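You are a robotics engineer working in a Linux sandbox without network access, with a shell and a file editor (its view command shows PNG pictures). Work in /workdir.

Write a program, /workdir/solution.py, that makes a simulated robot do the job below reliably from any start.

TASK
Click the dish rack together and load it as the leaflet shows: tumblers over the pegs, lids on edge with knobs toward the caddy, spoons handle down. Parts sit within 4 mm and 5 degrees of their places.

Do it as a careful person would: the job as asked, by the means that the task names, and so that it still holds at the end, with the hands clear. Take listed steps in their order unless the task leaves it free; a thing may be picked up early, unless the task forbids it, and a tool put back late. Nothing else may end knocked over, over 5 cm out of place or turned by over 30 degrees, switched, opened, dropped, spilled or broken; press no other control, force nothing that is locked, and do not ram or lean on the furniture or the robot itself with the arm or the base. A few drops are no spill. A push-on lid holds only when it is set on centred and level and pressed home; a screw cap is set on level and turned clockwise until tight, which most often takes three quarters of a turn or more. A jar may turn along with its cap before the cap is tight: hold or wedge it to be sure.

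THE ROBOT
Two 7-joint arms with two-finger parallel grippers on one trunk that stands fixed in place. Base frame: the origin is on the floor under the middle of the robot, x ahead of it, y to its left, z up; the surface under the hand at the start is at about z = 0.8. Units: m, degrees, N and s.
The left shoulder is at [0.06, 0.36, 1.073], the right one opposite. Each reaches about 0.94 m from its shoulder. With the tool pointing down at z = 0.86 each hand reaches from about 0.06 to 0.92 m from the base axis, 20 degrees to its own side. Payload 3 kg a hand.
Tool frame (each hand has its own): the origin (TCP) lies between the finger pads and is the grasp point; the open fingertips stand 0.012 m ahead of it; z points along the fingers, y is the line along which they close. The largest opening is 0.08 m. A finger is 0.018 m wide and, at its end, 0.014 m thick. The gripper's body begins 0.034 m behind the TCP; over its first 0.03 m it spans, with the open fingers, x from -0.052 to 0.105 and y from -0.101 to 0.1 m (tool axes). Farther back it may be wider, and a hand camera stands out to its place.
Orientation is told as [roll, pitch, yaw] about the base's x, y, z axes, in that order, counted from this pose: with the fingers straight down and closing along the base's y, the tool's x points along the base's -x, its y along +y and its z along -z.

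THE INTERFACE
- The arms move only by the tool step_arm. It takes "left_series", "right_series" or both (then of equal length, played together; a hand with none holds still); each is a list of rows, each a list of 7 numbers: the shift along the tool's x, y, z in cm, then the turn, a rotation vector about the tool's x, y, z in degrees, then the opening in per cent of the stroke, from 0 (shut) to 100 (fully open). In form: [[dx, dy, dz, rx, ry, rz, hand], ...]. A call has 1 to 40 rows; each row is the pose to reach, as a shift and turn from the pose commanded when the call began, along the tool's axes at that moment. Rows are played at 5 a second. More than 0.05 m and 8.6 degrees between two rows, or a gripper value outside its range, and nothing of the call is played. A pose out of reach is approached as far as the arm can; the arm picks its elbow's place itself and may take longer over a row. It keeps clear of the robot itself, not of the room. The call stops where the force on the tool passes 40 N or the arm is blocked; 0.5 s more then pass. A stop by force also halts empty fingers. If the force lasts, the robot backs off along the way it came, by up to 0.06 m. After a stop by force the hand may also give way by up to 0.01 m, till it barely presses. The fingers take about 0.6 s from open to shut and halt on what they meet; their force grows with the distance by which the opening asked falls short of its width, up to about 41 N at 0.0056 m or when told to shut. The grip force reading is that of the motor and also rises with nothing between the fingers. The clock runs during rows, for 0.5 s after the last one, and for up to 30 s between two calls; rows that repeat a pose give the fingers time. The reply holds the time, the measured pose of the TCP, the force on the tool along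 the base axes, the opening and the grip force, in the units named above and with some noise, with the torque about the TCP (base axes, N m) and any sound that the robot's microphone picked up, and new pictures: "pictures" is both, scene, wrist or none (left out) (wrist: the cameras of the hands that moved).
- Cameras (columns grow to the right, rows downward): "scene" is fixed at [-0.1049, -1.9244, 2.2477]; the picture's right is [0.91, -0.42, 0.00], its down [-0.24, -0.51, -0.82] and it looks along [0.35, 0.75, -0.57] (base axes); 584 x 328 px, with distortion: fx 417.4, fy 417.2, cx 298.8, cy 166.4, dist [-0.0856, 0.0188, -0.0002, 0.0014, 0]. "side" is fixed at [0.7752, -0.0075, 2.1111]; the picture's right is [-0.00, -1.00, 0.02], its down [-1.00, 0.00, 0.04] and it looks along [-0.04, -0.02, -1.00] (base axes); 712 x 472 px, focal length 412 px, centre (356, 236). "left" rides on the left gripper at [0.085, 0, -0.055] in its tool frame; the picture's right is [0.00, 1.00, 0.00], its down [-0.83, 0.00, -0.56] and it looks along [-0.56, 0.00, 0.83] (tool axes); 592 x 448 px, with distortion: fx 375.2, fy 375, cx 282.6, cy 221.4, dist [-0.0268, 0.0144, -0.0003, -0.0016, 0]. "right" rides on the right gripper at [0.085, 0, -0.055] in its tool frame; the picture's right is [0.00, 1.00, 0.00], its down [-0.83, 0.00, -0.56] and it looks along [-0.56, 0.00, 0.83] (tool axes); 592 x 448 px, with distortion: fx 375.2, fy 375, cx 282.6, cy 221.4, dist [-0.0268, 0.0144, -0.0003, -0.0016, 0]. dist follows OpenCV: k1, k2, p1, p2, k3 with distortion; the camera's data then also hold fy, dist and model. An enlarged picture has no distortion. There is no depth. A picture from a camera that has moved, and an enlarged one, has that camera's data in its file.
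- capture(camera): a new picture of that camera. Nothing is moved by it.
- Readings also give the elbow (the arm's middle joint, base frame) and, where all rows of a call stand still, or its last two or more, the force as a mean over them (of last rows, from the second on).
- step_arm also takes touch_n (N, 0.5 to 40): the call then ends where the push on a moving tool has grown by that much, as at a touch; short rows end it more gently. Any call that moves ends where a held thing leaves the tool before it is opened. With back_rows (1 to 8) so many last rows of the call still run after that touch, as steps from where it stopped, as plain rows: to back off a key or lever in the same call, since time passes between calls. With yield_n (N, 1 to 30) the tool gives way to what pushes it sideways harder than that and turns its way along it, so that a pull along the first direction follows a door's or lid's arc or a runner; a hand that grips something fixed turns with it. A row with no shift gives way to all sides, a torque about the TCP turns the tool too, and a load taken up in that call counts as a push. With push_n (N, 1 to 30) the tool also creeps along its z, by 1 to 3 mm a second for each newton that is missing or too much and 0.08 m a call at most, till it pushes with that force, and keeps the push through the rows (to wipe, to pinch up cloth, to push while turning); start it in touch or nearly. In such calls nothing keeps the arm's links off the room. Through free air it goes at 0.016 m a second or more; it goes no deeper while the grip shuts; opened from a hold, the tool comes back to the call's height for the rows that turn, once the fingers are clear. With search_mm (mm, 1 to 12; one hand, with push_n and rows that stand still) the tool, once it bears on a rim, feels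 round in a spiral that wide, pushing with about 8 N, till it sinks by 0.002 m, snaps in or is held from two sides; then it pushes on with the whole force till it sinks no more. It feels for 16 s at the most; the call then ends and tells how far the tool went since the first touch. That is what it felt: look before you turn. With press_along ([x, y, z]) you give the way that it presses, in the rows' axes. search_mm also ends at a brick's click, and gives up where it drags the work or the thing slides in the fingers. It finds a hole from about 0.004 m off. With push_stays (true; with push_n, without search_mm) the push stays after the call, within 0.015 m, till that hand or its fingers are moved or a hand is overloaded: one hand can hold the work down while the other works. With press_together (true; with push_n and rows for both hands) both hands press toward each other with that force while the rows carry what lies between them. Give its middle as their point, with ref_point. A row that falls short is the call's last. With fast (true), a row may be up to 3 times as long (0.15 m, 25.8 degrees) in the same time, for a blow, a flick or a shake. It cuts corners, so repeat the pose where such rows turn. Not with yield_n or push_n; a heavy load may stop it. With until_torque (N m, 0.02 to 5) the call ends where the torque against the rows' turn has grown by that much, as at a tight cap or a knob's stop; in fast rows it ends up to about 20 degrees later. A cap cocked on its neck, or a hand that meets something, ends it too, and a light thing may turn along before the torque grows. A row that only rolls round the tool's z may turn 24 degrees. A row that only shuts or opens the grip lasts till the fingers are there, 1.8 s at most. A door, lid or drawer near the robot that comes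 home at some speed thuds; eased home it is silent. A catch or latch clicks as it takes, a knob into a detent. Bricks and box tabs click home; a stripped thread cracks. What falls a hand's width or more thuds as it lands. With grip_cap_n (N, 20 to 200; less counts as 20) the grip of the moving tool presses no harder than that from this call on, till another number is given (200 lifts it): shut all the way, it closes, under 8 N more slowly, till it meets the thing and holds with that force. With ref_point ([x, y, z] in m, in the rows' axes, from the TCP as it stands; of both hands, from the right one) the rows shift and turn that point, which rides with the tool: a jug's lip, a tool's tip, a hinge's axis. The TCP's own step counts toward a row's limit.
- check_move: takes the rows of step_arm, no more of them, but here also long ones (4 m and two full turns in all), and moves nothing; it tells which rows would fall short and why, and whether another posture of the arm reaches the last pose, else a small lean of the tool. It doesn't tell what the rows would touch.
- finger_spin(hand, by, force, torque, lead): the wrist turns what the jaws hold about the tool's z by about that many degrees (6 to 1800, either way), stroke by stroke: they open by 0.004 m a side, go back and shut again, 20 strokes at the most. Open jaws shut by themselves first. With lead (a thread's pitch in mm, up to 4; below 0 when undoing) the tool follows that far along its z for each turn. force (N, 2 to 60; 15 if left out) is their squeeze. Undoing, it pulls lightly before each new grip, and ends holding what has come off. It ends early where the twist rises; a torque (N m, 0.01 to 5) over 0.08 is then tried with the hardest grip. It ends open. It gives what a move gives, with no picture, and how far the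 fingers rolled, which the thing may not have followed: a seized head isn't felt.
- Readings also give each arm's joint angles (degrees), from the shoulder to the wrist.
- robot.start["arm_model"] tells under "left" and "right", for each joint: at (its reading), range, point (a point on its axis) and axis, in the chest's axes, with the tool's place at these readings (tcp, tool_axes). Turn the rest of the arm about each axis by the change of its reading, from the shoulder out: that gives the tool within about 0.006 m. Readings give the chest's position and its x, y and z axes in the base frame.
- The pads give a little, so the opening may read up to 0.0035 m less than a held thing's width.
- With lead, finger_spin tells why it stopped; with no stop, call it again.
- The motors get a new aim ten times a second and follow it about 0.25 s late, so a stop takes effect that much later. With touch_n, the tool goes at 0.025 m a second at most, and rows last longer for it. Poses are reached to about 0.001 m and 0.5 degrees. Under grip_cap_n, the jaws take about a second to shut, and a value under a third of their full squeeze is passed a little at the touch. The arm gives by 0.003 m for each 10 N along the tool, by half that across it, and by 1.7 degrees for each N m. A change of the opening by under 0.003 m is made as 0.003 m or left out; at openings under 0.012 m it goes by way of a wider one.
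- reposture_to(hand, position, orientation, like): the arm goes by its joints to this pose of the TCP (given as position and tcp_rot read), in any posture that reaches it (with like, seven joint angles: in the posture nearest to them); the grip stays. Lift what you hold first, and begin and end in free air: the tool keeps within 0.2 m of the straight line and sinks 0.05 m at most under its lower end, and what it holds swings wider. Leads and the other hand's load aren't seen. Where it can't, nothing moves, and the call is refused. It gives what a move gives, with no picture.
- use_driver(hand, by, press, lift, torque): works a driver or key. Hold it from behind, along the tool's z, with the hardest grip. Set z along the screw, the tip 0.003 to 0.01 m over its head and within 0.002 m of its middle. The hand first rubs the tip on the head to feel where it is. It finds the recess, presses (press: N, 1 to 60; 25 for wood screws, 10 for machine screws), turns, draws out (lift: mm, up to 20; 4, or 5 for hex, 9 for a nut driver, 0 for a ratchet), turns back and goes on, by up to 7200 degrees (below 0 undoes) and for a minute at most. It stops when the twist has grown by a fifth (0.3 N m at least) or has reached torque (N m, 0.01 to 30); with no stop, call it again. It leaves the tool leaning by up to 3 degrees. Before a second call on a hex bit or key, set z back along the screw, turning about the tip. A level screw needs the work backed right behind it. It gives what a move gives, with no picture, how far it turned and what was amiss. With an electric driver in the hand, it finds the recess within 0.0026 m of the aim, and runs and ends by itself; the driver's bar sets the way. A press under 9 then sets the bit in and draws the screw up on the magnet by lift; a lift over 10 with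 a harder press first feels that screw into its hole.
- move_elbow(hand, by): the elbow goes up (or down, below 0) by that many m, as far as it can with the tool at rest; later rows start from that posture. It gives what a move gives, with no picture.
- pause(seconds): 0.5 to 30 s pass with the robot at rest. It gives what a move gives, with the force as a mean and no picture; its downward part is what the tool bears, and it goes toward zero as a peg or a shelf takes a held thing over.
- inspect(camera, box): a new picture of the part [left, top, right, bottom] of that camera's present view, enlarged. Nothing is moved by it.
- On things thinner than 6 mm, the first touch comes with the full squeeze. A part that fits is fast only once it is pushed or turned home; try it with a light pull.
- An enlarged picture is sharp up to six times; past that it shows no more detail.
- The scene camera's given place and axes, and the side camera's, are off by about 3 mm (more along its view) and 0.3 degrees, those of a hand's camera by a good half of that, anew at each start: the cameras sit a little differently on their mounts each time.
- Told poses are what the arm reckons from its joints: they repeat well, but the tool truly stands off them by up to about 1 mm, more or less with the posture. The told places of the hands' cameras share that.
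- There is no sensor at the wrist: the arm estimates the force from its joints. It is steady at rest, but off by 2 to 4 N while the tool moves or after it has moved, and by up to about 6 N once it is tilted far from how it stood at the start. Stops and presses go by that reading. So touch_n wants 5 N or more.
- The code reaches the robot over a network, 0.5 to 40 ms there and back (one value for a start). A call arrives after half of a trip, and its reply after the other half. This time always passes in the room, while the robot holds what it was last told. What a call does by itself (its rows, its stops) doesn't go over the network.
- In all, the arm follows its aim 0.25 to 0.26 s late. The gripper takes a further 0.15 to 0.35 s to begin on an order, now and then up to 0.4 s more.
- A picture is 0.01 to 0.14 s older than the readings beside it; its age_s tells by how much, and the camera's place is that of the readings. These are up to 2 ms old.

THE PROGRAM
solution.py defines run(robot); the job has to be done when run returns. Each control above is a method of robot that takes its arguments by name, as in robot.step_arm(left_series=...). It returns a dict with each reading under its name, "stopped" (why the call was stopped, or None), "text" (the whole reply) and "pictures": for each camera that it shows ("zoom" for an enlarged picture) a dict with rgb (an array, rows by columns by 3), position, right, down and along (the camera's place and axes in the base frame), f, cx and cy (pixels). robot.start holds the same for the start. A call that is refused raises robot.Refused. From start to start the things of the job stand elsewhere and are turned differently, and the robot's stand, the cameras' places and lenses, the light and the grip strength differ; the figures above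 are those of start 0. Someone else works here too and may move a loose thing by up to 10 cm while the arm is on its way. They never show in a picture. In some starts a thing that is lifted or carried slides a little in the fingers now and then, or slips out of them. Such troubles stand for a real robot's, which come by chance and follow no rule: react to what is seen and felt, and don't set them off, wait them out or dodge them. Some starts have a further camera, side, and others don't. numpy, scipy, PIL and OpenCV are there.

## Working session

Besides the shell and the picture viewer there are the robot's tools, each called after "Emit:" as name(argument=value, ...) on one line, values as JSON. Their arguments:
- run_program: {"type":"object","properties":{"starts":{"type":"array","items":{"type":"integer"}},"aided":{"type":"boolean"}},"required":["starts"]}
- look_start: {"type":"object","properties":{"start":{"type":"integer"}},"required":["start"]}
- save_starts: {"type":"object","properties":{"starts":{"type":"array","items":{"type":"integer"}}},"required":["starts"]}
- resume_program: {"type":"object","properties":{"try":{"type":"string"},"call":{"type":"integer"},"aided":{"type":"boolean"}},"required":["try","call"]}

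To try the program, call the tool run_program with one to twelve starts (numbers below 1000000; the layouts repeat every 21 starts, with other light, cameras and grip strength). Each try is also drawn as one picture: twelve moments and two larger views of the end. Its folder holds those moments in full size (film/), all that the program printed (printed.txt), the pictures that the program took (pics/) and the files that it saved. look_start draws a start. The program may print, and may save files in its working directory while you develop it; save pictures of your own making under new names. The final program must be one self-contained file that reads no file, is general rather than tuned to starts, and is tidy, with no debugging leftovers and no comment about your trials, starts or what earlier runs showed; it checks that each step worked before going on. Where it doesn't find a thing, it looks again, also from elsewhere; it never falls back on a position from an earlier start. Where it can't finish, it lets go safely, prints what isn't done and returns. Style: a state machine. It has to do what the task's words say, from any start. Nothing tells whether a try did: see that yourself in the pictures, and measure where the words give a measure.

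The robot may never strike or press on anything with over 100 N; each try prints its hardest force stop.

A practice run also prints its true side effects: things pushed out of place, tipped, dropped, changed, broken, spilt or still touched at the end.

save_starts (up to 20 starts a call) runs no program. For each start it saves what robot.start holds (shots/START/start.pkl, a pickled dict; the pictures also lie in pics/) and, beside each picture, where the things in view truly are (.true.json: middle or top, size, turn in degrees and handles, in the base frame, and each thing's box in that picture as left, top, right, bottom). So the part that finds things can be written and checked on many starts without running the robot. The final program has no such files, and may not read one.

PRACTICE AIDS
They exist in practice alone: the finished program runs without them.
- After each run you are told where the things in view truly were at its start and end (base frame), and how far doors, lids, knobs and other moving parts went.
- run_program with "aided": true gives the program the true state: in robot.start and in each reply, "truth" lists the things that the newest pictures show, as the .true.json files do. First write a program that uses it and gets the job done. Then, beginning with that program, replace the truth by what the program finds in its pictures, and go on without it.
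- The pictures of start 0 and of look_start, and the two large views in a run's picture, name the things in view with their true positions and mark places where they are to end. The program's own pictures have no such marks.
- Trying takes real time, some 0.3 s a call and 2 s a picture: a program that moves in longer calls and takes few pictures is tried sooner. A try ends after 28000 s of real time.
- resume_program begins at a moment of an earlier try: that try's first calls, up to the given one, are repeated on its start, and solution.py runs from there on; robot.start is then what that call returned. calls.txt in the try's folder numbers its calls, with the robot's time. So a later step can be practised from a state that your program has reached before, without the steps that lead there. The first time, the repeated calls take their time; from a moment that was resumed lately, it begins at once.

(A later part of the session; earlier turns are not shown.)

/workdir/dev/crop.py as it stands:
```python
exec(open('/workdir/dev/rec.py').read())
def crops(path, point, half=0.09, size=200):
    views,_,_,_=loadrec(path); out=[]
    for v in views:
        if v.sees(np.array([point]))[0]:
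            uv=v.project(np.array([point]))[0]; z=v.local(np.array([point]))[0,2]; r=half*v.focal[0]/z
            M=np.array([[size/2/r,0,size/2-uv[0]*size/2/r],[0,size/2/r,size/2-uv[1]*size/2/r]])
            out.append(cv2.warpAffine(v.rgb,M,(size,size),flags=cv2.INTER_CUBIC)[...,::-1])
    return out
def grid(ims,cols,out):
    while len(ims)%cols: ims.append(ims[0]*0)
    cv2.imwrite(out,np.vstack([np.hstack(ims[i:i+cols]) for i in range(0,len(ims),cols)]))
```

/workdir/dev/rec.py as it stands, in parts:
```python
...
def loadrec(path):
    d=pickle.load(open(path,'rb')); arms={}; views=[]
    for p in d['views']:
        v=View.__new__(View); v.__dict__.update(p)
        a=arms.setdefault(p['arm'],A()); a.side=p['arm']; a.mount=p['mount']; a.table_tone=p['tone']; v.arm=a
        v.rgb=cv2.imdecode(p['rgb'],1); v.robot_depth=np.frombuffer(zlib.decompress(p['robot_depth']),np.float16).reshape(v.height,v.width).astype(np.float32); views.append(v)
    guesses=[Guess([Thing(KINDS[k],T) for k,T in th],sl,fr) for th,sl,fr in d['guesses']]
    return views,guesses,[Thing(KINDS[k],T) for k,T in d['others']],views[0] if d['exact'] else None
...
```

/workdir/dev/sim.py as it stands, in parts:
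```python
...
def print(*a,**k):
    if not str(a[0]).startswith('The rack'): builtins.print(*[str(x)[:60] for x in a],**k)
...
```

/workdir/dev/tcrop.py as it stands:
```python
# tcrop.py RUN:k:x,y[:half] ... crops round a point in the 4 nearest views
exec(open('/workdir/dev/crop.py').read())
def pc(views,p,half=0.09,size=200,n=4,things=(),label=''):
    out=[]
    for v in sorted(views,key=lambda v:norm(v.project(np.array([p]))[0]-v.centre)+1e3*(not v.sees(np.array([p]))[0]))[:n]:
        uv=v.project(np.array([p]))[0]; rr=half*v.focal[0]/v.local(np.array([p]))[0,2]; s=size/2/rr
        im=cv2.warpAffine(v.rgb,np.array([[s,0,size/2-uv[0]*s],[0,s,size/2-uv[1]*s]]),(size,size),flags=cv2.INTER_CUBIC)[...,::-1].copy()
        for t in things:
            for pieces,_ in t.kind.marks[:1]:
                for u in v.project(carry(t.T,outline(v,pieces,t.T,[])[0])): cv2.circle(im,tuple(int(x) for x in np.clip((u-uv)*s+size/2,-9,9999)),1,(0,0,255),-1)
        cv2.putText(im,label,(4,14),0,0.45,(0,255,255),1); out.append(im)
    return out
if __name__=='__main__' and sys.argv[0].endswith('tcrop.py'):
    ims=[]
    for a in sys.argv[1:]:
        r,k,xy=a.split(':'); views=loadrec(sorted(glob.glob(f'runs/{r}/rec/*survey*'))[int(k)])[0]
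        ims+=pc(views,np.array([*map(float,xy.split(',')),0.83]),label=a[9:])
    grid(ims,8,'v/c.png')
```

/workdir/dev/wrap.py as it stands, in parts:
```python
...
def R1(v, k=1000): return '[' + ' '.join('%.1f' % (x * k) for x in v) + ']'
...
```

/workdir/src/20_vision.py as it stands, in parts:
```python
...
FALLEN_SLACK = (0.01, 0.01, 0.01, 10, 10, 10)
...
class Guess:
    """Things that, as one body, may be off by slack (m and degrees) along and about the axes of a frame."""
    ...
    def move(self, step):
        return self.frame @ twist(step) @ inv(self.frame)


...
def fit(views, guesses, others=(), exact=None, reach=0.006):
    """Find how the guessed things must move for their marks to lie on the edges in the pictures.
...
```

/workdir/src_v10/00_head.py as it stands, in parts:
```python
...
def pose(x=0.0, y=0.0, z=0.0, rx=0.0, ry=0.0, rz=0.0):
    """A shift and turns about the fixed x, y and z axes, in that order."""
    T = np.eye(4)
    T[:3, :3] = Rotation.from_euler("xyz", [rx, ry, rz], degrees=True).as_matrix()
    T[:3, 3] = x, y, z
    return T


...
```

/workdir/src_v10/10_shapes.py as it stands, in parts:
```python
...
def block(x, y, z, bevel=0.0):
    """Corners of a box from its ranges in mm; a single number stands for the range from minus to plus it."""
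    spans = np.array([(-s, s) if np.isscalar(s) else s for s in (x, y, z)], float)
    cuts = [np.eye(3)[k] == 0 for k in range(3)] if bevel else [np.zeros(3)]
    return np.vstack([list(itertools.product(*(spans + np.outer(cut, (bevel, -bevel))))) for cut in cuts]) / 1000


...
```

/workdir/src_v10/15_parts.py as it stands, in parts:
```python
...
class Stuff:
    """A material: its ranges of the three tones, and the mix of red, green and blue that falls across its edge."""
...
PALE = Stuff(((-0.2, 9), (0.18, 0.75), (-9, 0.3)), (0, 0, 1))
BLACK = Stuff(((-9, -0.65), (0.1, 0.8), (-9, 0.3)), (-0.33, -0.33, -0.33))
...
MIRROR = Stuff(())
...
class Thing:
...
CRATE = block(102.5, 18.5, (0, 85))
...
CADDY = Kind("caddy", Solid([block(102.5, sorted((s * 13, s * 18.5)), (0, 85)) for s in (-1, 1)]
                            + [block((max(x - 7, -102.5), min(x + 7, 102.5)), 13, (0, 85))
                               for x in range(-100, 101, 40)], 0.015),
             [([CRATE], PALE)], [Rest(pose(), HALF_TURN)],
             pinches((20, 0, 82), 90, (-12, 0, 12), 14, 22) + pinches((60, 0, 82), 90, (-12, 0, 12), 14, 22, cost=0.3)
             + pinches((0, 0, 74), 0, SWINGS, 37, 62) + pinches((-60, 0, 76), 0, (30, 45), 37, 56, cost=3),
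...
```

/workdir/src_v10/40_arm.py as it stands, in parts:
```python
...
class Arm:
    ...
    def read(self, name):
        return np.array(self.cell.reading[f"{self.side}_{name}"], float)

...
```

Emit:
run_program(starts=[12,13,14,15,16,17,18,19,20,0,1,2], aided=true)

```text
start 12: the simulator could not run this start; take another

start 13: the program did not end by itself; ended at 393 s after 272 calls; force stops 0; side effects: none; picture: runs/042_start13/film.png
truly, at the start (base frame, m): rack base middle [0.756, -0.013, 0.829], turned 6.0 degrees; small tumbler middle [0.453, -0.325, 0.844], turned -88.0 degrees; small tumbler middle [0.456, -0.43, 0.844], turned -88.0 degrees; small tumbler middle [0.459, -0.535, 0.844], turned -88.0 degrees; small tumbler middle [0.548, -0.322, 0.844], turned -88.0 degrees; small tumbler middle [0.551, -0.427, 0.844], turned -88.0 degrees; small tumbler middle [0.554, -0.532, 0.844], turned -88.0 degrees; rack basket middle [0.924, 0.425, 0.837], turned -44.0 degrees; large washed lid middle [0.843, -0.327, 0.823], turned -88.0 degrees; large washed lid middle [0.868, -0.585, 0.823], turned 180.0 degrees; small washed lid middle [0.673, -0.338, 0.823], turned -88.0 degrees; small washed lid middle [0.679, -0.503, 0.823], turned -88.0 degrees; spoon caddy middle [0.424, 0.364, 0.842], turned 93.0 degrees; red-handled spoon middle [0.522, 0.148, 0.805], turned 90.0 degrees; red-handled spoon middle [0.505, 0.091, 0.805], turned 83.0 degrees; red-handled spoon middle [0.495, 0.024, 0.805], turned 94.0 degrees
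truly, at the end (base frame, m): rack base middle [0.76, -0.03, 0.829], turned 0.0 degrees; small tumbler middle [0.809, -0.03, 0.854], turned -28.0 degrees; small tumbler middle [0.712, 0.07, 0.854], turned 0.0 degrees; small tumbler middle [0.459, -0.535, 0.844], turned -88.0 degrees; small tumbler middle [0.809, 0.07, 0.854], turned -164.0 degrees; small tumbler middle [0.808, -0.129, 0.854], turned -13.0 degrees; small tumbler middle [0.709, -0.035, 0.854], turned 17.0 degrees; rack basket middle [0.924, 0.425, 0.837], turned -44.0 degrees; large washed lid middle [0.843, -0.327, 0.823], turned -88.0 degrees; large washed lid middle [0.868, -0.585, 0.823], turned 180.0 degrees; small washed lid middle [0.673, -0.338, 0.823], turned -88.0 degrees; small washed lid middle [0.679, -0.503, 0.823], turned -88.0 degrees; spoon caddy middle [0.424, 0.364, 0.842], turned 93.0 degrees; red-handled spoon middle [0.522, 0.148, 0.805], turned 90.0 degrees; red-handled spoon middle [0.505, 0.091, 0.805], turned 83.0 degrees; red-handled spoon middle [0.495, 0.024, 0.805], turned 94.0 degrees
survey 1 missing []
DROP tumbler 5 down 6 [715.9 -22.5 924.5]
align: dropped on purpose

start 14: the program crashed; ended at 1568 s after 751 calls; force stops 0; side effects: none; picture: runs/042_start14/film.png
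truly, at the start (base frame, m): rack base middle [0.807, -0.172, 0.829], turned -7.0 degrees; small tumbler middle [0.468, -0.446, 0.844], turned -91.0 degrees; small tumbler middle [0.467, -0.55, 0.844], turned -91.0 degrees; small tumbler middle [0.465, -0.655, 0.844], turned -91.0 degrees; small tumbler middle [0.563, -0.447, 0.844], turned -91.0 degrees; small tumbler middle [0.562, -0.552, 0.844], turned -91.0 degrees; small tumbler middle [0.56, -0.657, 0.844], turned -91.0 degrees; rack basket middle [0.868, 0.289, 0.837], turned -166.0 degrees; large washed lid middle [0.85, -0.49, 0.823], turned -180.0 degrees; large washed lid middle [0.856, -0.706, 0.823], turned 178.0 degrees; small washed lid middle [0.689, -0.489, 0.823], turned 93.0 degrees; small washed lid middle [0.693, -0.753, 0.823], turned -96.0 degrees; spoon caddy middle [0.547, 0.39, 0.842], turned -179.0 degrees; red-handled spoon middle [0.488, -0.022, 0.805], turned 82.0 degrees; red-handled spoon middle [0.534, -0.089, 0.805], turned 87.0 degrees; red-handled spoon middle [0.553, -0.149, 0.805], turned 94.0 degrees
truly, at the end (base frame, m): rack base middle [0.77, -0.12, 0.829], turned 0.0 degrees; small tumbler middle [0.722, -0.218, 0.854], turned 18.0 degrees; small tumbler middle [0.818, -0.02, 0.854], turned -143.0 degrees; small tumbler middle [0.818, -0.219, 0.854], turned -14.0 degrees; small tumbler middle [0.722, -0.12, 0.854], turned -64.0 degrees; rack basket middle [0.771, -0.12, 0.979], turned -180.0 degrees; large washed lid middle [0.771, 0.004, 1.04], turned -177.0 degrees; large washed lid middle [0.77, -0.066, 1.04], turned -178.0 degrees; small washed lid middle [0.77, -0.137, 1.02], turned -14.0 degrees; small washed lid middle [0.771, -0.207, 1.02], turned 163.0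 degrees; spoon caddy middle [0.763, 0.448, 0.818], turned -89.0 degrees; red-handled spoon middle [0.488, -0.022, 0.805], turned 82.0 degrees; red-handled spoon middle [0.534, -0.089, 0.805], turned 87.0 degrees; red-handled spoon middle [0.553, -0.149, 0.805], turned 94.0 degrees; red-handled spoon middle [0.511, -0.217, 0.805], turned 81.0 degrees; red-handled spoon middle [0.551, -0.318, 0.805], turned 89.0 degrees
survey 1 missing []
DROP tumbler 1 down 20 [813.5 -18.5 911.8]
align: dropped on purpose
survey 2 missing []
#170 tumbler 1 r4/2 [822.6 -21.6 854.7] [818.9 -19.3 811.0]
#226 tumbler 3 approach: the tumbler is no longer where it was
survey 3 missing []
DROP lid 3 down 24 [769.4 -132.1 1068.7]
align: dropped on purpose
survey 4 missing []
DROP lid 4 down 20 [765.3 -195.9 1073.3]
align: dropped on purpose
survey 5 missing []
DROP caddy down 11 [771.4 -273.8 1080.6]
align: dropped on purpose
survey 6 missing []
#612 caddy HAND r38/20 [770.7 -275.0 1003.3] [673.8 234.5 1074.7]
#654 caddy hand_over: the jaws missed the caddy
  #664 heard: thud, thud
survey 7 missing []
#704 caddy PARK l26/9 scoop65 [763.7 448.2 819.3] [560.0 320.0 800.0]
#711 caddy approach: the hand met something on its way to the caddy
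survey 8 missing []
GIVE UP caddy
Traceback (most recent call last):
  File "solution.py", line 2163, in run
    (EXP or DevJob.run)(job)
    ~~~~~~~~~~~~~~~~~~~^^^^^
  File "solution.py", line 1665, in run
    state = state()
  File "solution.py", line 2194, in choose_
    return _choose(s)
  File "solution.py", line 2124, in state
    try: nxt = getattr(Job, name)(s)
               ~~~~~~~~~~~~~~~~~~^^^
  File "solution.py", line 1723, in choose
    goals, handicap = [seat.T @ entry for entry in seat.entries], seat.handicap
                       ^^^^^^
  File "solution.py", line 459, in T
    return self.carrier.thing.T @ self.offset
           ^^^^^^^^^^^^^^^^^^^^
AttributeError: 'NoneType' object has no attribute 'T'

start 15: the program crashed; ended at 1567 s after 746 calls; force stops 0; side effects: none; picture: runs/042_start15/film.png
truly, at the start (base frame, m): rack base middle [0.775, -0.187, 0.829], turned -3.0 degrees; small tumbler middle [0.456, -0.512, 0.844], turned -87.0 degrees; small tumbler middle [0.461, -0.617, 0.844], turned -87.0 degrees; small tumbler middle [0.467, -0.722, 0.844], turned -87.0 degrees; small tumbler middle [0.551, -0.507, 0.844], turned -87.0 degrees; small tumbler middle [0.556, -0.612, 0.844], turned -87.0 degrees; small tumbler middle [0.562, -0.716, 0.844], turned -87.0 degrees; rack basket middle [0.839, 0.212, 0.837], turned 66.0 degrees; large washed lid middle [0.846, -0.506, 0.823], turned -87.0 degrees; large washed lid middle [0.856, -0.69, 0.823], turned -87.0 degrees; small washed lid middle [0.676, -0.52, 0.823], turned -87.0 degrees; small washed lid middle [0.685, -0.759, 0.823], turned 116.0 degrees; spoon caddy middle [0.517, 0.322, 0.842], turned -88.0 degrees; red-handled spoon middle [0.497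, -0.079, 0.805], turned 83.0 degrees; red-handled spoon middle [0.508, -0.149, 0.805], turned 87.0 degrees; red-handled spoon middle [0.512, -0.2, 0.805], turned 90.0 degrees
truly, at the end (base frame, m): rack base middle [0.76, -0.14, 0.829], turned 0.0 degrees; small tumbler middle [0.808, -0.14, 0.854], turned 19.0 degrees; small tumbler middle [0.713, -0.04, 0.854], turned -70.0 degrees; small tumbler middle [0.713, -0.239, 0.854], turned -46.0 degrees; small tumbler middle [0.808, -0.039, 0.854], turned -149.0 degrees; small tumbler middle [0.808, -0.239, 0.854], turned -117.0 degrees; small tumbler middle [0.712, -0.14, 0.854], turned -59.0 degrees; rack basket middle [0.761, -0.139, 0.979], turned 180.0 degrees; large washed lid middle [0.761, -0.015, 1.04], turned 179.0 degrees; large washed lid middle [0.76, -0.087, 1.039], turned 176.0 degrees; small washed lid middle [0.761, -0.156, 1.02], turned 165.0 degrees; small washed lid middle [0.761, -0.224, 1.023], turned -174.0 degrees; spoon caddy middle [0.772, 0.332, 0.818], turned -81.0 degrees; red-handled spoon middle [0.497, -0.079, 0.805], turned 83.0 degrees; red-handled spoon middle [0.508, -0.149, 0.805], turned 87.0 degrees; red-handled spoon middle [0.512, -0.2, 0.805], turned 90.0 degrees
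survey 1 missing []
DROP tumbler 2 down 22 [804.3 -140.7 908.9]
align: dropped on purpose
survey 2 missing []
#192 tumbler 2 r2/1 [803.2 -139.3 853.6] [808.7 -140.7 811.0]
DROP lid 2 down 5 [762.0 -81.5 1104.9]
align: dropped on purpose
survey 3 missing []
DROP lid 3 down 6 [755.5 -156.2 1087.3]
align: dropped on purpose
survey 4 missing []
DROP caddy down 5 [757.2 -295.5 1085.5]
align: dropped on purpose
survey 5 missing []
#576 caddy HAND r39/18 [758.9 -294.8 1003.0] [638.3 129.5 1159.5]
#616 caddy hand_over: the jaws missed the caddy
  #626 heard: thud
survey 6 missing []
#666 caddy choose: no arm can bring a caddy to its seat
survey 7 missing []
#706 caddy choose: no arm can bring a caddy to its seat
survey 8 missing []
GIVE UP caddy
Traceback (most recent call last):
  File "solution.py", line 2163, in run
    (EXP or DevJob.run)(job)
    ~~~~~~~~~~~~~~~~~~~^^^^^
  File "solution.py", line 1665, in run
    state = state()
  File "solution.py", line 2194, in choose_
    return _choose(s)
  File "solution.py", line 2124, in state
    try: nxt = getattr(Job, name)(s)
               ~~~~~~~~~~~~~~~~~~^^^
  File "solution.py", line 1723, in choose
    goals, handicap = [seat.T @ entry for entry in seat.entries], seat.handicap
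                       ^^^^^^
  File "solution.py", line 459, in T
    return self.carrier.thing.T @ self.offset
           ^^^^^^^^^^^^^^^^^^^^
AttributeError: 'NoneType' object has no attribute 'T'

start 16: the simulator could not run this start; take another

start 17: the program ran to its end; ended at 2090 s after 918 calls; force stops 0; side effects: none; picture: runs/042_start17/film.png
truly, at the start (base frame, m): rack base middle [0.731, -0.092, 0.829], turned 178.0 degrees; small tumbler middle [0.47, -0.387, 0.844], turned -93.0 degrees; small tumbler middle [0.465, -0.492, 0.844], turned -93.0 degrees; small tumbler middle [0.46, -0.597, 0.844], turned -93.0 degrees; small tumbler middle [0.564, -0.392, 0.844], turned -93.0 degrees; small tumbler middle [0.56, -0.497, 0.844], turned -93.0 degrees; small tumbler middle [0.555, -0.601, 0.844], turned -93.0 degrees; rack basket middle [0.869, 0.246, 0.837], turned -96.0 degrees; large washed lid middle [0.858, -0.42, 0.823], turned -93.0 degrees; large washed lid middle [0.85, -0.605, 0.823], turned -93.0 degrees; small washed lid middle [0.688, -0.417, 0.823], turned -93.0 degrees; small washed lid middle [0.681, -0.582, 0.823], turned -93.0 degrees; spoon caddy middle [0.561, 0.446, 0.842], turned -138.0 degrees; red-handled spoon middle [0.49, 0.03, 0.805], turned 78.0 degrees; red-handled spoon middle [0.511, -0.048, 0.805], turned 90.0 degrees; red-handled spoon middle [0.501, -0.104, 0.805], turned 85.0 degrees
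truly, at the end (base frame, m): rack base middle [0.759, -0.088, 0.829], turned -179.0 degrees; small tumbler middle [0.807, -0.087, 0.854], turned -1.0 degrees; small tumbler middle [0.71, 0.012, 0.854], turned -126.0 degrees; small tumbler middle [0.712, -0.188, 0.854], turned 13.0 degrees; small tumbler middle [0.807, 0.014, 0.854], turned -153.0 degrees; small tumbler middle [0.808, -0.188, 0.854], turned -4.0 degrees; small tumbler middle [0.712, -0.088, 0.854], turned -78.0 degrees; rack basket middle [0.759, -0.087, 0.979], turned -180.0 degrees; large washed lid middle [0.759, 0.033, 1.037], turned -179.0 degrees; large washed lid middle [0.759, -0.033, 1.04], turned 179.0 degrees; small washed lid middle [0.759, -0.102, 1.023], turned 179.0 degrees; small washed lid middle [0.799, -0.173, 1.03], turned 175.0 degrees; spoon caddy middle [0.76, -0.243, 1.003], turned -180.0 degrees; red-handled spoon middle [0.49, 0.03, 0.805], turned 78.0 degrees; red-handled spoon middle [0.511, -0.048, 0.805], turned 90.0 degrees; red-handled spoon middle [0.501, -0.104, 0.805], turned 85.0 degrees
survey 1 missing []
DROP tumbler 1 down 0 [802.0 7.5 931.6]
align: dropped on purpose
survey 2 missing []
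#176 tumbler 1 r4/2 [801.2 8.8 854.5] [806.2 11.8 811.0]
DROP lid 1 down 17 [748.9 37.0 1094.0]
align: dropped on purpose
survey 3 missing []
DROP lid 4 down 15 [761.8 -176.2 1078.5]
align: dropped on purpose
survey 4 missing ['small lid']
survey 5 missing ['small lid']
survey 6 missing ['small lid']
survey 7 missing ['small lid']
GIVE UP lid 4
DROP caddy down 0 [760.3 -244.0 1091.6]
align: dropped on purpose
survey 8 missing ['small lid']
survey 9 missing ['small lid']
#721 caddy r3/1 [758.9 -243.2 1030.2] [761.0 -244.1 958.1]
DROP spoon 2 down 23 [801.7 -241.1 1143.4]
align: dropped on purpose
  #791 heard: thud, thud
survey 10 missing ['small lid']
survey 11 missing ['small lid']
survey 12 missing ['small lid']
Not done: lid 4, spoon 3, spoon 4, spoon 5
calls 917 sim 2089.2 real 4836

start 18: the program crashed; ended at 1674 s after 785 calls; force stops 0; side effects: none; picture: runs/042_start18/film.png
truly, at the start (base frame, m): rack base middle [0.803, -0.114, 0.829], turned 6.0 degrees; small tumbler middle [0.464, -0.414, 0.844], turned -89.0 degrees; small tumbler middle [0.466, -0.519, 0.844], turned -89.0 degrees; small tumbler middle [0.468, -0.624, 0.844], turned -89.0 degrees; small tumbler middle [0.559, -0.412, 0.844], turned -89.0 degrees; small tumbler middle [0.561, -0.517, 0.844], turned -89.0 degrees; small tumbler middle [0.563, -0.622, 0.844], turned -89.0 degrees; rack basket middle [0.888, 0.323, 0.837], turned 28.0 degrees; large washed lid middle [0.854, -0.421, 0.823], turned -89.0 degrees; large washed lid middle [0.865, -0.691, 0.823], turned -168.0 degrees; small washed lid middle [0.684, -0.43, 0.823], turned -89.0 degrees; small washed lid middle [0.692, -0.628, 0.823], turned 4.0 degrees; spoon caddy middle [0.534,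 0.403, 0.842], turned -12.0 degrees; red-handled spoon middle [0.516, 0.027, 0.805], turned 80.0 degrees; red-handled spoon middle [0.564, -0.043, 0.805], turned 91.0 degrees; red-handled spoon middle [0.522, -0.108, 0.805], turned 88.0 degrees
truly, at the end (base frame, m): rack base middle [0.771, -0.099, 0.829], turned 0.0 degrees; small tumbler middle [0.819, -0.099, 0.854], turned 15.0 degrees; small tumbler middle [0.723, 0.001, 0.854], turned -75.0 degrees; small tumbler middle [0.723, -0.2, 0.854], turned 15.0 degrees; small tumbler middle [0.819, 0.003, 0.854], turned -149.0 degrees; small tumbler middle [0.819, -0.199, 0.854], turned -15.0 degrees; small tumbler middle [0.723, -0.099, 0.854], turned -58.0 degrees; rack basket middle [0.77, -0.099, 0.979], turned -180.0 degrees; large washed lid middle [0.77, 0.021, 1.036], turned -180.0 degrees; large washed lid middle [0.771, -0.045, 1.04], turned -173.0 degrees; small washed lid middle [0.771, -0.115, 1.022], turned 177.0 degrees; small washed lid middle [0.77, -0.186, 1.02], turned 1.0 degrees; spoon caddy middle [0.727, 0.192, 0.818], turned 105.0 degrees; red-handled spoon middle [0.516, 0.027, 0.805], turned 80.0 degrees; red-handled spoon middle [0.564, -0.043, 0.805], turned 91.0 degrees; red-handled spoon middle [0.522, -0.108, 0.805], turned 88.0 degrees
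survey 1 missing []
DROP tumbler 5 down 16 [725.6 -105.6 916.3]
align: dropped on purpose
survey 2 missing []
#268 tumbler 5 r0/1 [725.8 -101.8 854.0] [722.7 -100.0 811.0]
DROP lid 2 down 7 [769.4 -40.6 1103.4]
align: dropped on purpose
survey 3 missing []
#442 lid 2 r3/1 [806.7 -28.5 1051.3] [770.9 -22.8 1038.9]
#498 lid 4 approach: the small lid is no longer where it was
survey 4 missing []
DROP lid 4 down 10 [773.8 -185.5 1082.4]
align: dropped on purpose
survey 5 missing []
DROP caddy down 2 [772.4 -248.1 1089.5]
align: dropped on purpose
survey 6 missing []
#654 caddy HAND r39/19 [768.2 -269.8 1036.0] [610.9 214.6 1035.6]
#697 caddy hand_over: the jaws missed the caddy
  #706 heard: thud
survey 7 missing []
#746 caddy choose: no arm can bring a caddy to its seat
survey 8 missing []
GIVE UP caddy
Traceback (most recent call last):
  File "solution.py", line 2163, in run
    (EXP or DevJob.run)(job)
    ~~~~~~~~~~~~~~~~~~~^^^^^
  File "solution.py", line 1665, in run
    state = state()
  File "solution.py", line 2194, in choose_
    return _choose(s)
  File "solution.py", line 2124, in state
    try: nxt = getattr(Job, name)(s)
               ~~~~~~~~~~~~~~~~~~^^^
  File "solution.py", line 1723, in choose
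    goals, handicap = [seat.T @ entry for entry in seat.entries], seat.handicap
                       ^^^^^^
  File "solution.py", line 459, in T
    return self.carrier.thing.T @ self.offset
           ^^^^^^^^^^^^^^^^^^^^
AttributeError: 'NoneType' object has no attribute 'T'

start 19: the program crashed; ended at 1649 s after 777 calls; force stops 0; side effects: none; picture: runs/042_start19/film.png
truly, at the start (base frame, m): rack base middle [0.797, -0.067, 0.829], turned 178.0 degrees; small tumbler middle [0.499, -0.357, 0.844], turned -90.0 degrees; small tumbler middle [0.499, -0.462, 0.844], turned -90.0 degrees; small tumbler middle [0.499, -0.567, 0.844], turned -90.0 degrees; small tumbler middle [0.594, -0.357, 0.844], turned -90.0 degrees; small tumbler middle [0.594, -0.462, 0.844], turned -90.0 degrees; small tumbler middle [0.594, -0.567, 0.844], turned -90.0 degrees; rack basket middle [0.864, 0.33, 0.837], turned 178.0 degrees; large washed lid middle [0.889, -0.373, 0.823], turned -90.0 degrees; large washed lid middle [0.889, -0.558, 0.823], turned -90.0 degrees; small washed lid middle [0.719, -0.378, 0.823], turned -90.0 degrees; small washed lid middle [0.719, -0.543, 0.823], turned -90.0 degrees; spoon caddy middle [0.584, 0.486, 0.842], turned -175.0 degrees; red-handled spoon middle [0.555, 0.074, 0.805], turned 94.0 degrees; red-handled spoon middle [0.565, 0.013, 0.805], turned 91.0 degrees; red-handled spoon middle [0.58, -0.052, 0.805], turned 86.0 degrees
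truly, at the end (base frame, m): rack base middle [0.78, -0.079, 0.829], turned 180.0 degrees; small tumbler middle [0.828, -0.08, 0.854], turned -9.0 degrees; small tumbler middle [0.733, 0.021, 0.854], turned -91.0 degrees; small tumbler middle [0.731, -0.178, 0.854], turned 1.0 degrees; small tumbler middle [0.829, 0.021, 0.854], turned -171.0 degrees; small tumbler middle [0.827, -0.18, 0.854], turned -16.0 degrees; small tumbler middle [0.733, -0.079, 0.854], turned -76.0 degrees; rack basket middle [0.781, -0.079, 0.979], turned 180.0 degrees; large washed lid middle [0.782, 0.041, 1.036], turned -180.0 degrees; large washed lid middle [0.782, -0.025, 1.04], turned 179.0 degrees; small washed lid middle [0.781, -0.094, 1.023], turned -180.0 degrees; small washed lid middle [0.78, -0.165, 1.02], turned 161.0 degrees; spoon caddy middle [0.78, -0.214, 1.033], turned 0.0 degrees; red-handled spoon middle [0.555, 0.074, 0.805], turned 94.0 degrees; red-handled spoon middle [0.565, 0.013, 0.805], turned 91.0 degrees; red-handled spoon middle [0.58, -0.052, 0.805], turned 86.0 degrees
survey 1 missing []
DROP tumbler 1 down 12 [822.7 16.4 918.8]
align: dropped on purpose
survey 2 missing []
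#171 tumbler 1 r6/3 [822.1 16.4 854.6] [827.6 19.8 811.0]
#255 tumbler 4 grasp: the tumbler has left the hand
survey 3 missing []
#376 basket grasp: the basket has left the hand
survey 4 missing []
DROP lid 1 down 11 [778.6 45.5 1099.0]
align: dropped on purpose
survey 5 missing []
#496 lid 2 approach: the large lid is no longer where it was
survey 6 missing []
DROP lid 4 down 11 [781.7 -160.3 1083.0]
align: dropped on purpose
survey 7 missing []
DROP caddy down 2 [776.6 -238.2 1091.7]
align: dropped on purpose
survey 8 missing []
#705 caddy choose: no arm can bring a caddy to its seat
survey 9 missing []
#739 caddy choose: no arm can bring a caddy to its seat
survey 10 missing []
GIVE UP caddy
Traceback (most recent call last):
  File "solution.py", line 2163, in run
    (EXP or DevJob.run)(job)
    ~~~~~~~~~~~~~~~~~~~^^^^^
  File "solution.py", line 1665, in run
    state = state()
  File "solution.py", line 2194, in choose_
    return _choose(s)
  File "solution.py", line 2124, in state
    try: nxt = getattr(Job, name)(s)
               ~~~~~~~~~~~~~~~~~~^^^
  File "solution.py", line 1723, in choose
    goals, handicap = [seat.T @ entry for entry in seat.entries], seat.handicap
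                       ^^^^^^
  File "solution.py", line 459, in T
    return self.carrier.thing.T @ self.offset
           ^^^^^^^^^^^^^^^^^^^^
AttributeError: 'NoneType' object has no attribute 'T'

start 20: the program ran to its end; ended at 1799 s after 795 calls; force stops 0; side effects: none; picture: runs/042_start20/film.png
truly, at the start (base frame, m): rack base middle [0.781, -0.106, 0.829], turned 176.0 degrees; small tumbler middle [0.473, -0.395, 0.844], turned -90.0 degrees; small tumbler middle [0.473, -0.5, 0.844], turned -90.0 degrees; small tumbler middle [0.473, -0.605, 0.844], turned -90.0 degrees; small tumbler middle [0.568, -0.395, 0.844], turned -90.0 degrees; small tumbler middle [0.568, -0.5, 0.844], turned -90.0 degrees; small tumbler middle [0.568, -0.605, 0.844], turned -90.0 degrees; rack basket middle [0.907, 0.325, 0.837], turned -129.0 degrees; large washed lid middle [0.863, -0.41, 0.823], turned -90.0 degrees; large washed lid middle [0.844, -0.681, 0.823], turned 86.0 degrees; small washed lid middle [0.693, -0.415, 0.823], turned -90.0 degrees; small washed lid middle [0.682, -0.595, 0.823], turned 175.0 degrees; spoon caddy middle [0.525, 0.457, 0.842], turned -51.0 degrees; red-handled spoon middle [0.537, 0.036, 0.805], turned 85.0 degrees; red-handled spoon middle [0.541, -0.034, 0.805], turned 84.0 degrees; red-handled spoon middle [0.519, -0.114, 0.805], turned 88.0 degrees
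truly, at the end (base frame, m): rack base middle [0.761, -0.09, 0.829], turned -180.0 degrees; small tumbler middle [0.836, -0.145, 0.839], turned 19.0 degrees; small tumbler middle [0.713, -0.09, 0.854], turned -101.0 degrees; small tumbler middle [0.712, -0.189, 0.854], turned -104.0 degrees; small tumbler middle [0.809, 0.011, 0.854], turned -149.0 degrees; small tumbler middle [0.712, 0.01, 0.854], turned -44.0 degrees; small tumbler middle [0.582, -0.66, 0.844], turned -90.0 degrees; rack basket middle [0.76, -0.089, 0.979], turned -180.0 degrees; large washed lid middle [0.76, 0.035, 1.04], turned -180.0 degrees; large washed lid middle [0.798, -0.037, 1.045], turned 5.0 degrees; small washed lid middle [0.693, -0.415, 0.823], turned -90.0 degrees; small washed lid middle [0.682, -0.595, 0.823], turned 175.0 degrees; spoon caddy middle [0.525, 0.457, 0.842], turned -51.0 degrees; red-handled spoon middle [0.537, 0.036, 0.805], turned 85.0 degrees; red-handled spoon middle [0.541, -0.034, 0.805], turned 84.0 degrees; red-handled spoon middle [0.519, -0.114, 0.805], turned 88.0 degrees
survey 1 missing []
DROP tumbler 2 down 1 [810.0 -84.0 930.0]
align: dropped on purpose
survey 2 missing []
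#192 tumbler 2 choose: no arm can bring a tumbler to its seat
survey 3 missing []
#231 tumbler 2 choose: no arm can bring a tumbler to its seat
survey 4 missing []
#267 tumbler 2 choose: no arm can bring a tumbler to its seat
survey 5 missing []
GIVE UP tumbler 2
#303 tumbler 3 choose: no arm can bring a tumbler to its seat
survey 6 missing []
#342 tumbler 3 choose: no arm can bring a tumbler to its seat
survey 7 missing []
#378 tumbler 3 choose: no arm can bring a tumbler to its seat
survey 8 missing []
#414 tumbler 3 choose: no arm can bring a tumbler to its seat
survey 9 missing []
GIVE UP tumbler 3
#511 tumbler 6 approach: the tumbler is no longer where it was
survey 10 missing []
DROP lid 2 down 3 [759.6 -36.1 1107.0]
align: dropped on purpose
survey 11 missing ['large lid', 'tumbler']
survey 12 missing ['large lid', 'tumbler']
survey 13 missing ['large lid', 'tumbler']
survey 14 missing ['large lid', 'tumbler']
GIVE UP lid 2
Not done: tumbler 2, tumbler 3, lid 2, lid 3, lid 4, caddy, spoon 1, spoon 2, spoon 3, spoon 4, spoon 5
calls 793 sim 1799.4 real 4417

start 0: the program ran to its end; ended at 2530 s after 1331 calls; force stops 0; side effects: none; picture: runs/042_start0/film.png
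truly, at the start (base frame, m): rack base middle [0.881, -0.001, 0.829], turned -80.0 degrees; small tumbler middle [0.469, -0.372, 0.844], turned -93.0 degrees; small tumbler middle [0.465, -0.477, 0.844], turned -93.0 degrees; small tumbler middle [0.46, -0.582, 0.844], turned -93.0 degrees; small tumbler middle [0.564, -0.376, 0.844], turned -93.0 degrees; small tumbler middle [0.56, -0.481, 0.844], turned -93.0 degrees; small tumbler middle [0.555, -0.586, 0.844], turned -93.0 degrees; rack basket middle [0.877, 0.356, 0.837], turned -93.0 degrees; large washed lid middle [0.858, -0.404, 0.823], turned -93.0 degrees; large washed lid middle [0.85, -0.589, 0.823], turned -93.0 degrees; small washed lid middle [0.691, -0.432, 0.823], turned -83.0 degrees; small washed lid middle [0.686, -0.594, 0.823], turned 11.0 degrees; spoon caddy middle [0.5, 0.463, 0.842], turned 51.0 degrees; red-handled spoon middle [0.528, 0.023, 0.805], turned 96.0 degrees; red-handled spoon middle [0.484, -0.047, 0.805], turned 91.0 degrees; red-handled spoon middle [0.545, -0.102, 0.805], turned 94.0 degrees
truly, at the end (base frame, m): rack base middle [0.761, -0.019, 0.829], turned -4.0 degrees; small tumbler middle [0.808, -0.023, 0.854], turned -39.0 degrees; small tumbler middle [0.721, 0.084, 0.854], turned -87.0 degrees; small tumbler middle [0.706, -0.115, 0.854], turned 23.0 degrees; small tumbler middle [0.816, 0.075, 0.854], turned 8.0 degrees; small tumbler middle [0.801, -0.124, 0.854], turned -14.0 degrees; small tumbler middle [0.715, -0.015, 0.854], turned 25.0 degrees; rack basket middle [0.762, -0.018, 0.979], turned 176.0 degrees; large washed lid middle [0.77, 0.105, 1.04], turned 175.0 degrees; large washed lid middle [0.766, 0.035, 1.04], turned 175.0 degrees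; small washed lid middle [0.761, -0.033, 1.023], turned 173.0 degrees; small washed lid middle [0.756, -0.105, 1.02], turned -5.0 degrees; spoon caddy middle [0.751, -0.174, 1.003], turned 176.0 degrees; red-handled spoon middle [0.528, 0.023, 0.805], turned 96.0 degrees; red-handled spoon middle [0.484, -0.047, 0.805], turned 91.0 degrees; red-handled spoon middle [0.541, -0.103, 0.805], turned 94.0 degrees
survey 1 missing []
#58 end panel 1 grasp: the panel has left the hand
survey 2 missing []
#138 end panel 2 approach: the panel is no longer where it was
survey 3 missing []
DROP tumbler 3 down 18 [796.0 -123.1 913.9]
align: dropped on purpose
survey 4 missing []
  #425 heard: thud stopped (left hand): the held thing left
#425 basket carry: the basket has left the hand
survey 5 missing []
DROP lid 1 down 20 [769.2 108.5 1092.1]
align: dropped on purpose
survey 6 missing []
#553 lid 1 r3/4 [769.9 102.0 1037.0] [772.5 127.0 1040.0]
#637 lid 4 grasp: the small lid has left the hand
survey 7 missing []
DROP lid 4 down 15 [758.0 -105.5 1079.0]
align: dropped on purpose
survey 8 missing []
DROP caddy down 5 [755.5 -169.9 1085.4]
align: dropped on purpose
survey 9 missing []
#782 caddy HAND r39/12 [748.1 -188.3 1035.5] [631.7 -125.3 1176.5]
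#846 jam spoon 1
#855 jam spoon 1
#864 jam spoon 1
#873 jam spoon 1
#882 jam spoon 1
#890 spoon 1 insert: the spoon doesn't go into its seat
survey 10 missing []
#958 jam spoon 1
#967 jam spoon 1
#976 jam spoon 1
#985 jam spoon 1
#994 jam spoon 1
#1002 spoon 1 insert: the spoon doesn't go into its seat
survey 11 missing []
#1072 jam spoon 1
#1081 jam spoon 1
#1090 jam spoon 1
#1099 jam spoon 1
#1108 jam spoon 1
#1116 spoon 1 insert: the spoon doesn't go into its seat
survey 12 missing []
#1174 spoon 1 grasp: the spoon has left the hand
survey 13 missing []
GIVE UP spoon 1
#1237 jam spoon 2
#1246 jam spoon 2
#1254 jam spoon 2
#1262 jam spoon 2
#1271 jam spoon 2
#1279 spoon 2 insert: the spoon doesn't go into its seat
survey 14 missing []
Not done: spoon 1, spoon 2, spoon 3, spoon 4, spoon 5
calls 1328 sim 2530.2 real 5154

start 1: the program ran to its end; ended at 2021 s after 987 calls; force stops 0; side effects: none; picture: runs/042_start1/film.png
truly, at the start (base frame, m): rack base middle [0.874, -0.021, 0.829], turned -97.0 degrees; small tumbler middle [0.469, -0.418, 0.844], turned -91.0 degrees; small tumbler middle [0.468, -0.523, 0.844], turned -91.0 degrees; small tumbler middle [0.467, -0.628, 0.844], turned -91.0 degrees; small tumbler middle [0.564, -0.419, 0.844], turned -91.0 degrees; small tumbler middle [0.563, -0.524, 0.844], turned -91.0 degrees; small tumbler middle [0.562, -0.629, 0.844], turned -91.0 degrees; rack basket middle [0.831, 0.325, 0.837], turned -174.0 degrees; large washed lid middle [0.859, -0.438, 0.823], turned -91.0 degrees; large washed lid middle [0.857, -0.623, 0.823], turned -91.0 degrees; small washed lid middle [0.692, -0.324, 0.822], turned 110.0 degrees; small washed lid middle [0.687, -0.606, 0.823], turned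 -91.0 degrees; spoon caddy middle [0.572, 0.456, 0.842], turned -94.0 degrees; red-handled spoon middle [0.518, 0.041, 0.805], turned 89.0 degrees; red-handled spoon middle [0.54, -0.039, 0.805], turned 82.0 degrees; red-handled spoon middle [0.5, -0.111, 0.805], turned 95.0 degrees
truly, at the end (base frame, m): rack base middle [0.76, -0.069, 0.829], turned 176.0 degrees; small tumbler middle [0.808, -0.073, 0.854], turned 12.0 degrees; small tumbler middle [0.719, 0.033, 0.854], turned -80.0 degrees; small tumbler middle [0.704, -0.165, 0.854], turned 24.0 degrees; small tumbler middle [0.816, 0.027, 0.854], turned -166.0 degrees; small tumbler middle [0.801, -0.171, 0.854], turned -16.0 degrees; small tumbler middle [0.712, -0.066, 0.854], turned -80.0 degrees; rack basket middle [0.761, -0.071, 0.979], turned 176.0 degrees; large washed lid middle [0.746, 0.337, 0.822], turned 89.0 degrees; large washed lid middle [0.767, 0.11, 1.026], turned -178.0 degrees; small washed lid middle [0.759, -0.085, 1.023], turned -4.0 degrees; small washed lid middle [0.755, -0.155, 1.023], turned 170.0 degrees; spoon caddy middle [0.576, 0.435, 0.842], turned -96.0 degrees; red-handled spoon middle [0.518, 0.041, 0.805], turned 89.0 degrees; red-handled spoon middle [0.54, -0.039, 0.805], turned 82.0 degrees; red-handled spoon middle [0.5, -0.111, 0.805], turned 95.0 degrees
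survey 1 missing []
  #152 heard: thud stopped in row 3 (right hand): the held 
#152 tumbler 2 grasp: the tumbler has left the hand
survey 2 missing []
DROP tumbler 3 down 19 [801.6 -173.9 912.7]
align: dropped on purpose
survey 3 missing []
#296 jam tumbler 3
#306 jam tumbler 3
#315 jam tumbler 3
#324 jam tumbler 3
#333 jam tumbler 3
#341 tumbler 3 insert: the tumbler doesn't go into its seat
survey 4 missing []
#388 tumbler 3 choose: no arm can bring a tumbler to its seat
survey 5 missing []
#422 tumbler 3 r7/3 [801.3 -177.7 854.7] [800.9 -174.0 811.0]
DROP lid 1 down 4 [773.4 53.9 1106.6]
align: dropped on purpose
survey 6 missing ['large lid']
  #621 heard: thud stopped in row 2 (right hand): the force
#626 lid 1 check: the large lid isn't seen where it should be
survey 7 missing ['large lid']
survey 8 missing ['large lid']
survey 9 missing ['large lid']
GIVE UP lid 1
#736 lid 2 HAND l5/11 scoop42 [762.1 355.0 818.3] [640.0 -92.2 1156.7]
#744 lid 2 grasp: the jaws missed the large lid
survey 10 missing ['large lid']
survey 11 missing ['large lid']
survey 12 missing ['large lid']
#847 lid 2 HAND l4/11 scoop42 [757.9 346.1 817.5] [705.3 -113.6 1133.7]
#855 lid 2 grasp: the jaws missed the large lid
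survey 13 missing ['large lid']
GIVE UP lid 2
#951 caddy grasp: the caddy has left the hand
survey 14 missing ['large lid']
Not done: lid 1, lid 2, caddy, spoon 1, spoon 2, spoon 3, spoon 4, spoon 5
calls 987 sim 2020.8 real 5119

start 2: the simulator could not run this start; take another
```

```bash
cd /workdir && cat > dev/t42.py <<'EOF'
exec(open('/workdir/dev/tcrop.py').read().split("if __name__")[0])
ims=[]
for a in sys.argv[2:]:
    r,k,xyz=a.split(':'); views=loadrec(sorted(glob.glob(f'runs/042_start{r}/rec/*survey*'))[int(k)-1])[0]
    x=pc(views,np.array([*map(float,xyz.split(','))]),half=float(sys.argv[1]),size=260,n=4,label=a); ims+=x
grid(ims,4,'v/c.png')
EOF
python dev/t42.py 0.13 14:6:0.77,-0.275,1.02 18:6:0.768,-0.27,1.04 19:8:0.78,-0.214,1.04 0:9:0.748,-0.188,1.04
```

```text
(no output)
```

View /workdir/v/c.png

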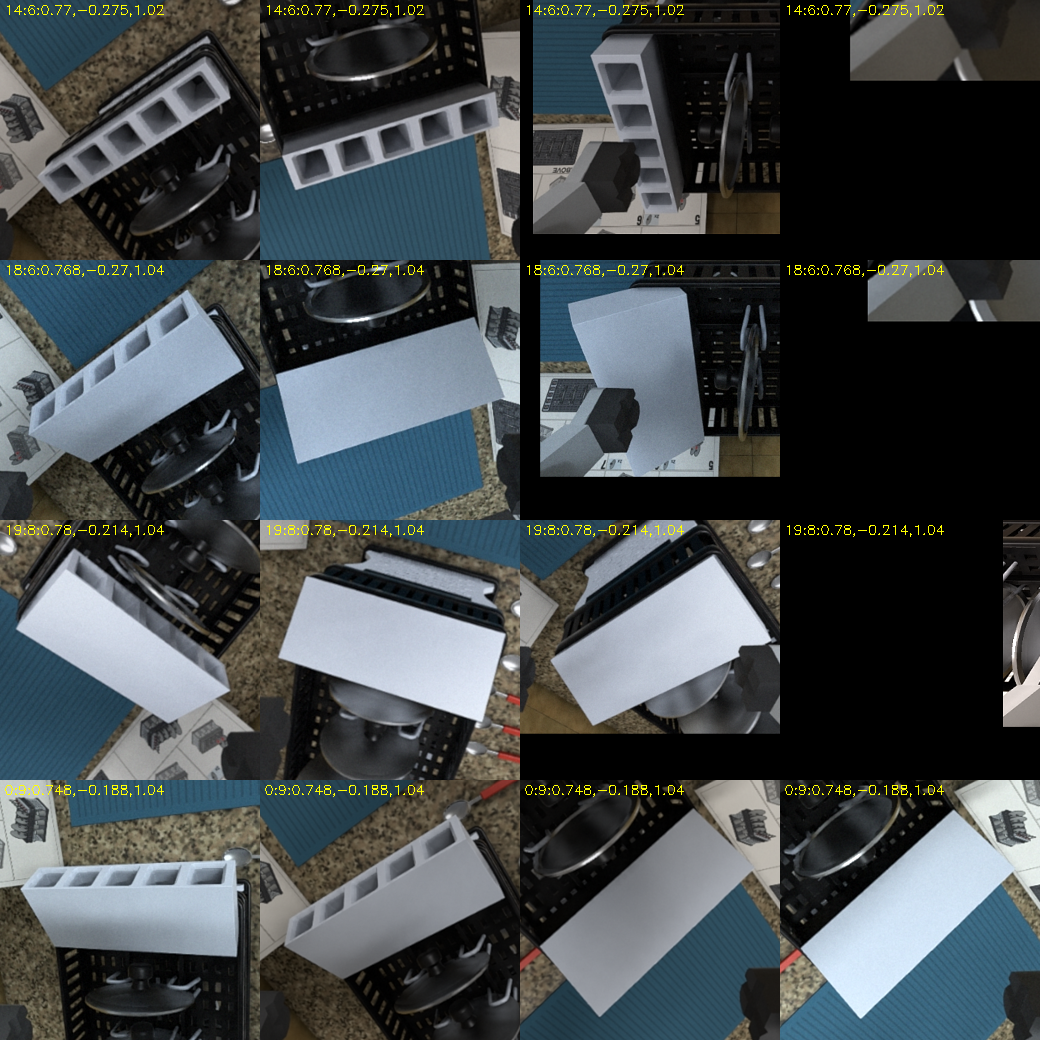

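```bash
cd /workdir && cat > dev/t43.py <<'EOF'
exec(open('/workdir/dev/tcrop.py').read().split("if __name__")[0])
cases=[(14,6,(0.7707,-0.275,1.0033),0),(15,5,(0.7589,-0.2948,1.003),0),(18,6,(0.7682,-0.2698,1.036),35),(19,8,(0.78,-0.214,1.033),-40),(0,9,(0.748,-0.188,1.0355),35),(17,8,(0.7589,-0.2432,1.03),0)]
ims=[]
for r,k,mid,rx in cases:
    views,_,known,_=loadrec(sorted(glob.glob(f'runs/042_start{r}/rec/*survey*'))[k-1]); known=[t for t in known if t.kind is not CADDY]
    T=pose(*mid,rx=rx)@pose(*-CADDY.solid.middle)
    for reach in (0.02,0.01):
        m,=fit(views,[Guess([Thing(CADDY,T)],FALLEN_SLACK)],known,reach=reach); T=m.move@T
    th=Thing(CADDY,T); print(r,R1(th.middle),R1(T[:3,2],1),'%.2f'%m.support,m.length)
    M=pose(*CADDY.solid.middle); F=T@M@pose(rx=180)@inv(M)
    for half,z in ((15,(84,85)),(14,(84,85)),(13,(84,85)),(12.5,(84,85)),(12,(82,83))):
      for stuff in (MIRROR,Stuff((),BLACK.edge)):
        looks=replace(CADDY,marks=[([CRATE],PALE),([block((x-half,x+half),half,z) for x in range(-80,81,40)],stuff)])
        out=[]
        for P in (T,F):
            m,=fit(views,[Guess([Thing(looks,P)],FALLEN_SLACK)],known,reach=0.01); out.append('%.2f/%d'%(m.proof,m.length))
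        print('   ',half,stuff.edge is None,*out,end='')
      print()
    looks=replace(CADDY,marks=[([block((x-15,x+15),15,(84,85)) for x in range(-80,81,40)],MIRROR)])
    ims+=pc(views,th.middle+(0,0,0.03),half=0.07,size=400,n=1,things=[Thing(looks,T)])
grid(ims,3,'v/c.png')
EOF
OMP_NUM_THREADS=1 python dev/t43.py
```

```text
14 [770.7 -275.0 1003.3] [-0.0 0.0 1.0] 0.89 325
    15 True 0.78/1053 0.89/325    15 False 0.76/1053 0.89/325
    14 True 0.73/1010 0.89/325    14 False 0.72/1009 0.89/325
    13 True 0.79/969 0.89/325    13 False 0.78/969 0.89/325
    12.5 True 0.79/944 0.89/325    12.5 False 0.79/944 0.89/325
    12 True 0.89/824 0.89/325    12 False 0.89/824 0.89/325
15 [758.9 -294.8 1003.0] [0.0 0.0 1.0] 0.98 401
    15 True 0.86/1206 0.98/401    15 False 0.83/1205 0.98/401
    14 True 0.72/1159 0.98/401    14 False 0.70/1159 0.98/401
    13 True 0.83/1090 0.98/401    13 False 0.84/1090 0.98/401
    12.5 True 0.87/1064 0.98/401    12.5 False 0.86/1066 0.98/401
    12 True 0.95/881 0.98/401    12 False 0.95/881 0.98/401
18 [768.3 -269.9 1035.8] [0.0 -0.8 0.6] 0.89 647
    15 True 0.81/998 0.88/774    15 False 0.71/1000 0.75/769
    14 True 0.80/989 0.84/759    14 False 0.72/987 0.77/754
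    13 True 0.76/971 0.84/746    13 False 0.64/1027 0.78/745
    12.5 True 0.69/1041 0.83/744    12.5 False 0.62/1034 0.78/744
    12 True 0.89/727 0.89/647    12 False 0.89/727 0.89/647
19 [779.8 -214.7 1032.7] [0.0 0.9 0.5] 1.00 598
    15 True 0.90/920 0.98/748    15 False 0.75/915 0.90/750
    14 True 0.83/896 0.99/739    14 False 0.76/892 0.91/738
    13 True 0.83/874 0.99/733    13 False 0.76/872 0.91/733
    12.5 True 0.83/863 0.98/728    12.5 False 0.76/861 0.91/728
    12 True 0.91/675 0.98/649    12 False 0.91/676 0.91/656
0 [748.1 -188.3 1035.4] [-0.1 -0.9 0.5] 0.95 1111
    15 True 0.81/1870 0.91/1292    15 False 0.75/1864 0.82/1292
    14 True 0.81/1838 0.94/1231    14 False 0.75/1840 0.86/1230
    13 True 0.81/1802 0.94/1223    13 False 0.75/1798 0.86/1220
    12.5 True 0.80/1776 0.93/1215    12.5 False 0.74/1776 0.87/1212
    12 True 0.86/1419 0.95/1111    12 False 0.86/1421 0.95/1111
17 [759.4 -242.8 1029.5] [-0.3 -0.0 1.0] 0.99 496
    15 True 0.85/1355 0.99/496    15 False 0.85/1356 0.99/496
    14 True 0.71/1301 0.99/496    14 False 0.72/1305 0.99/496
    13 True 0.81/1225 0.99/496    13 False 0.81/1222 0.99/496
    12.5 True 0.80/1193 0.99/496    12.5 False 0.80/1192 0.99/496
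    12 True 0.94/1056 0.99/496    12 False 0.94/1056 0.99/496
```

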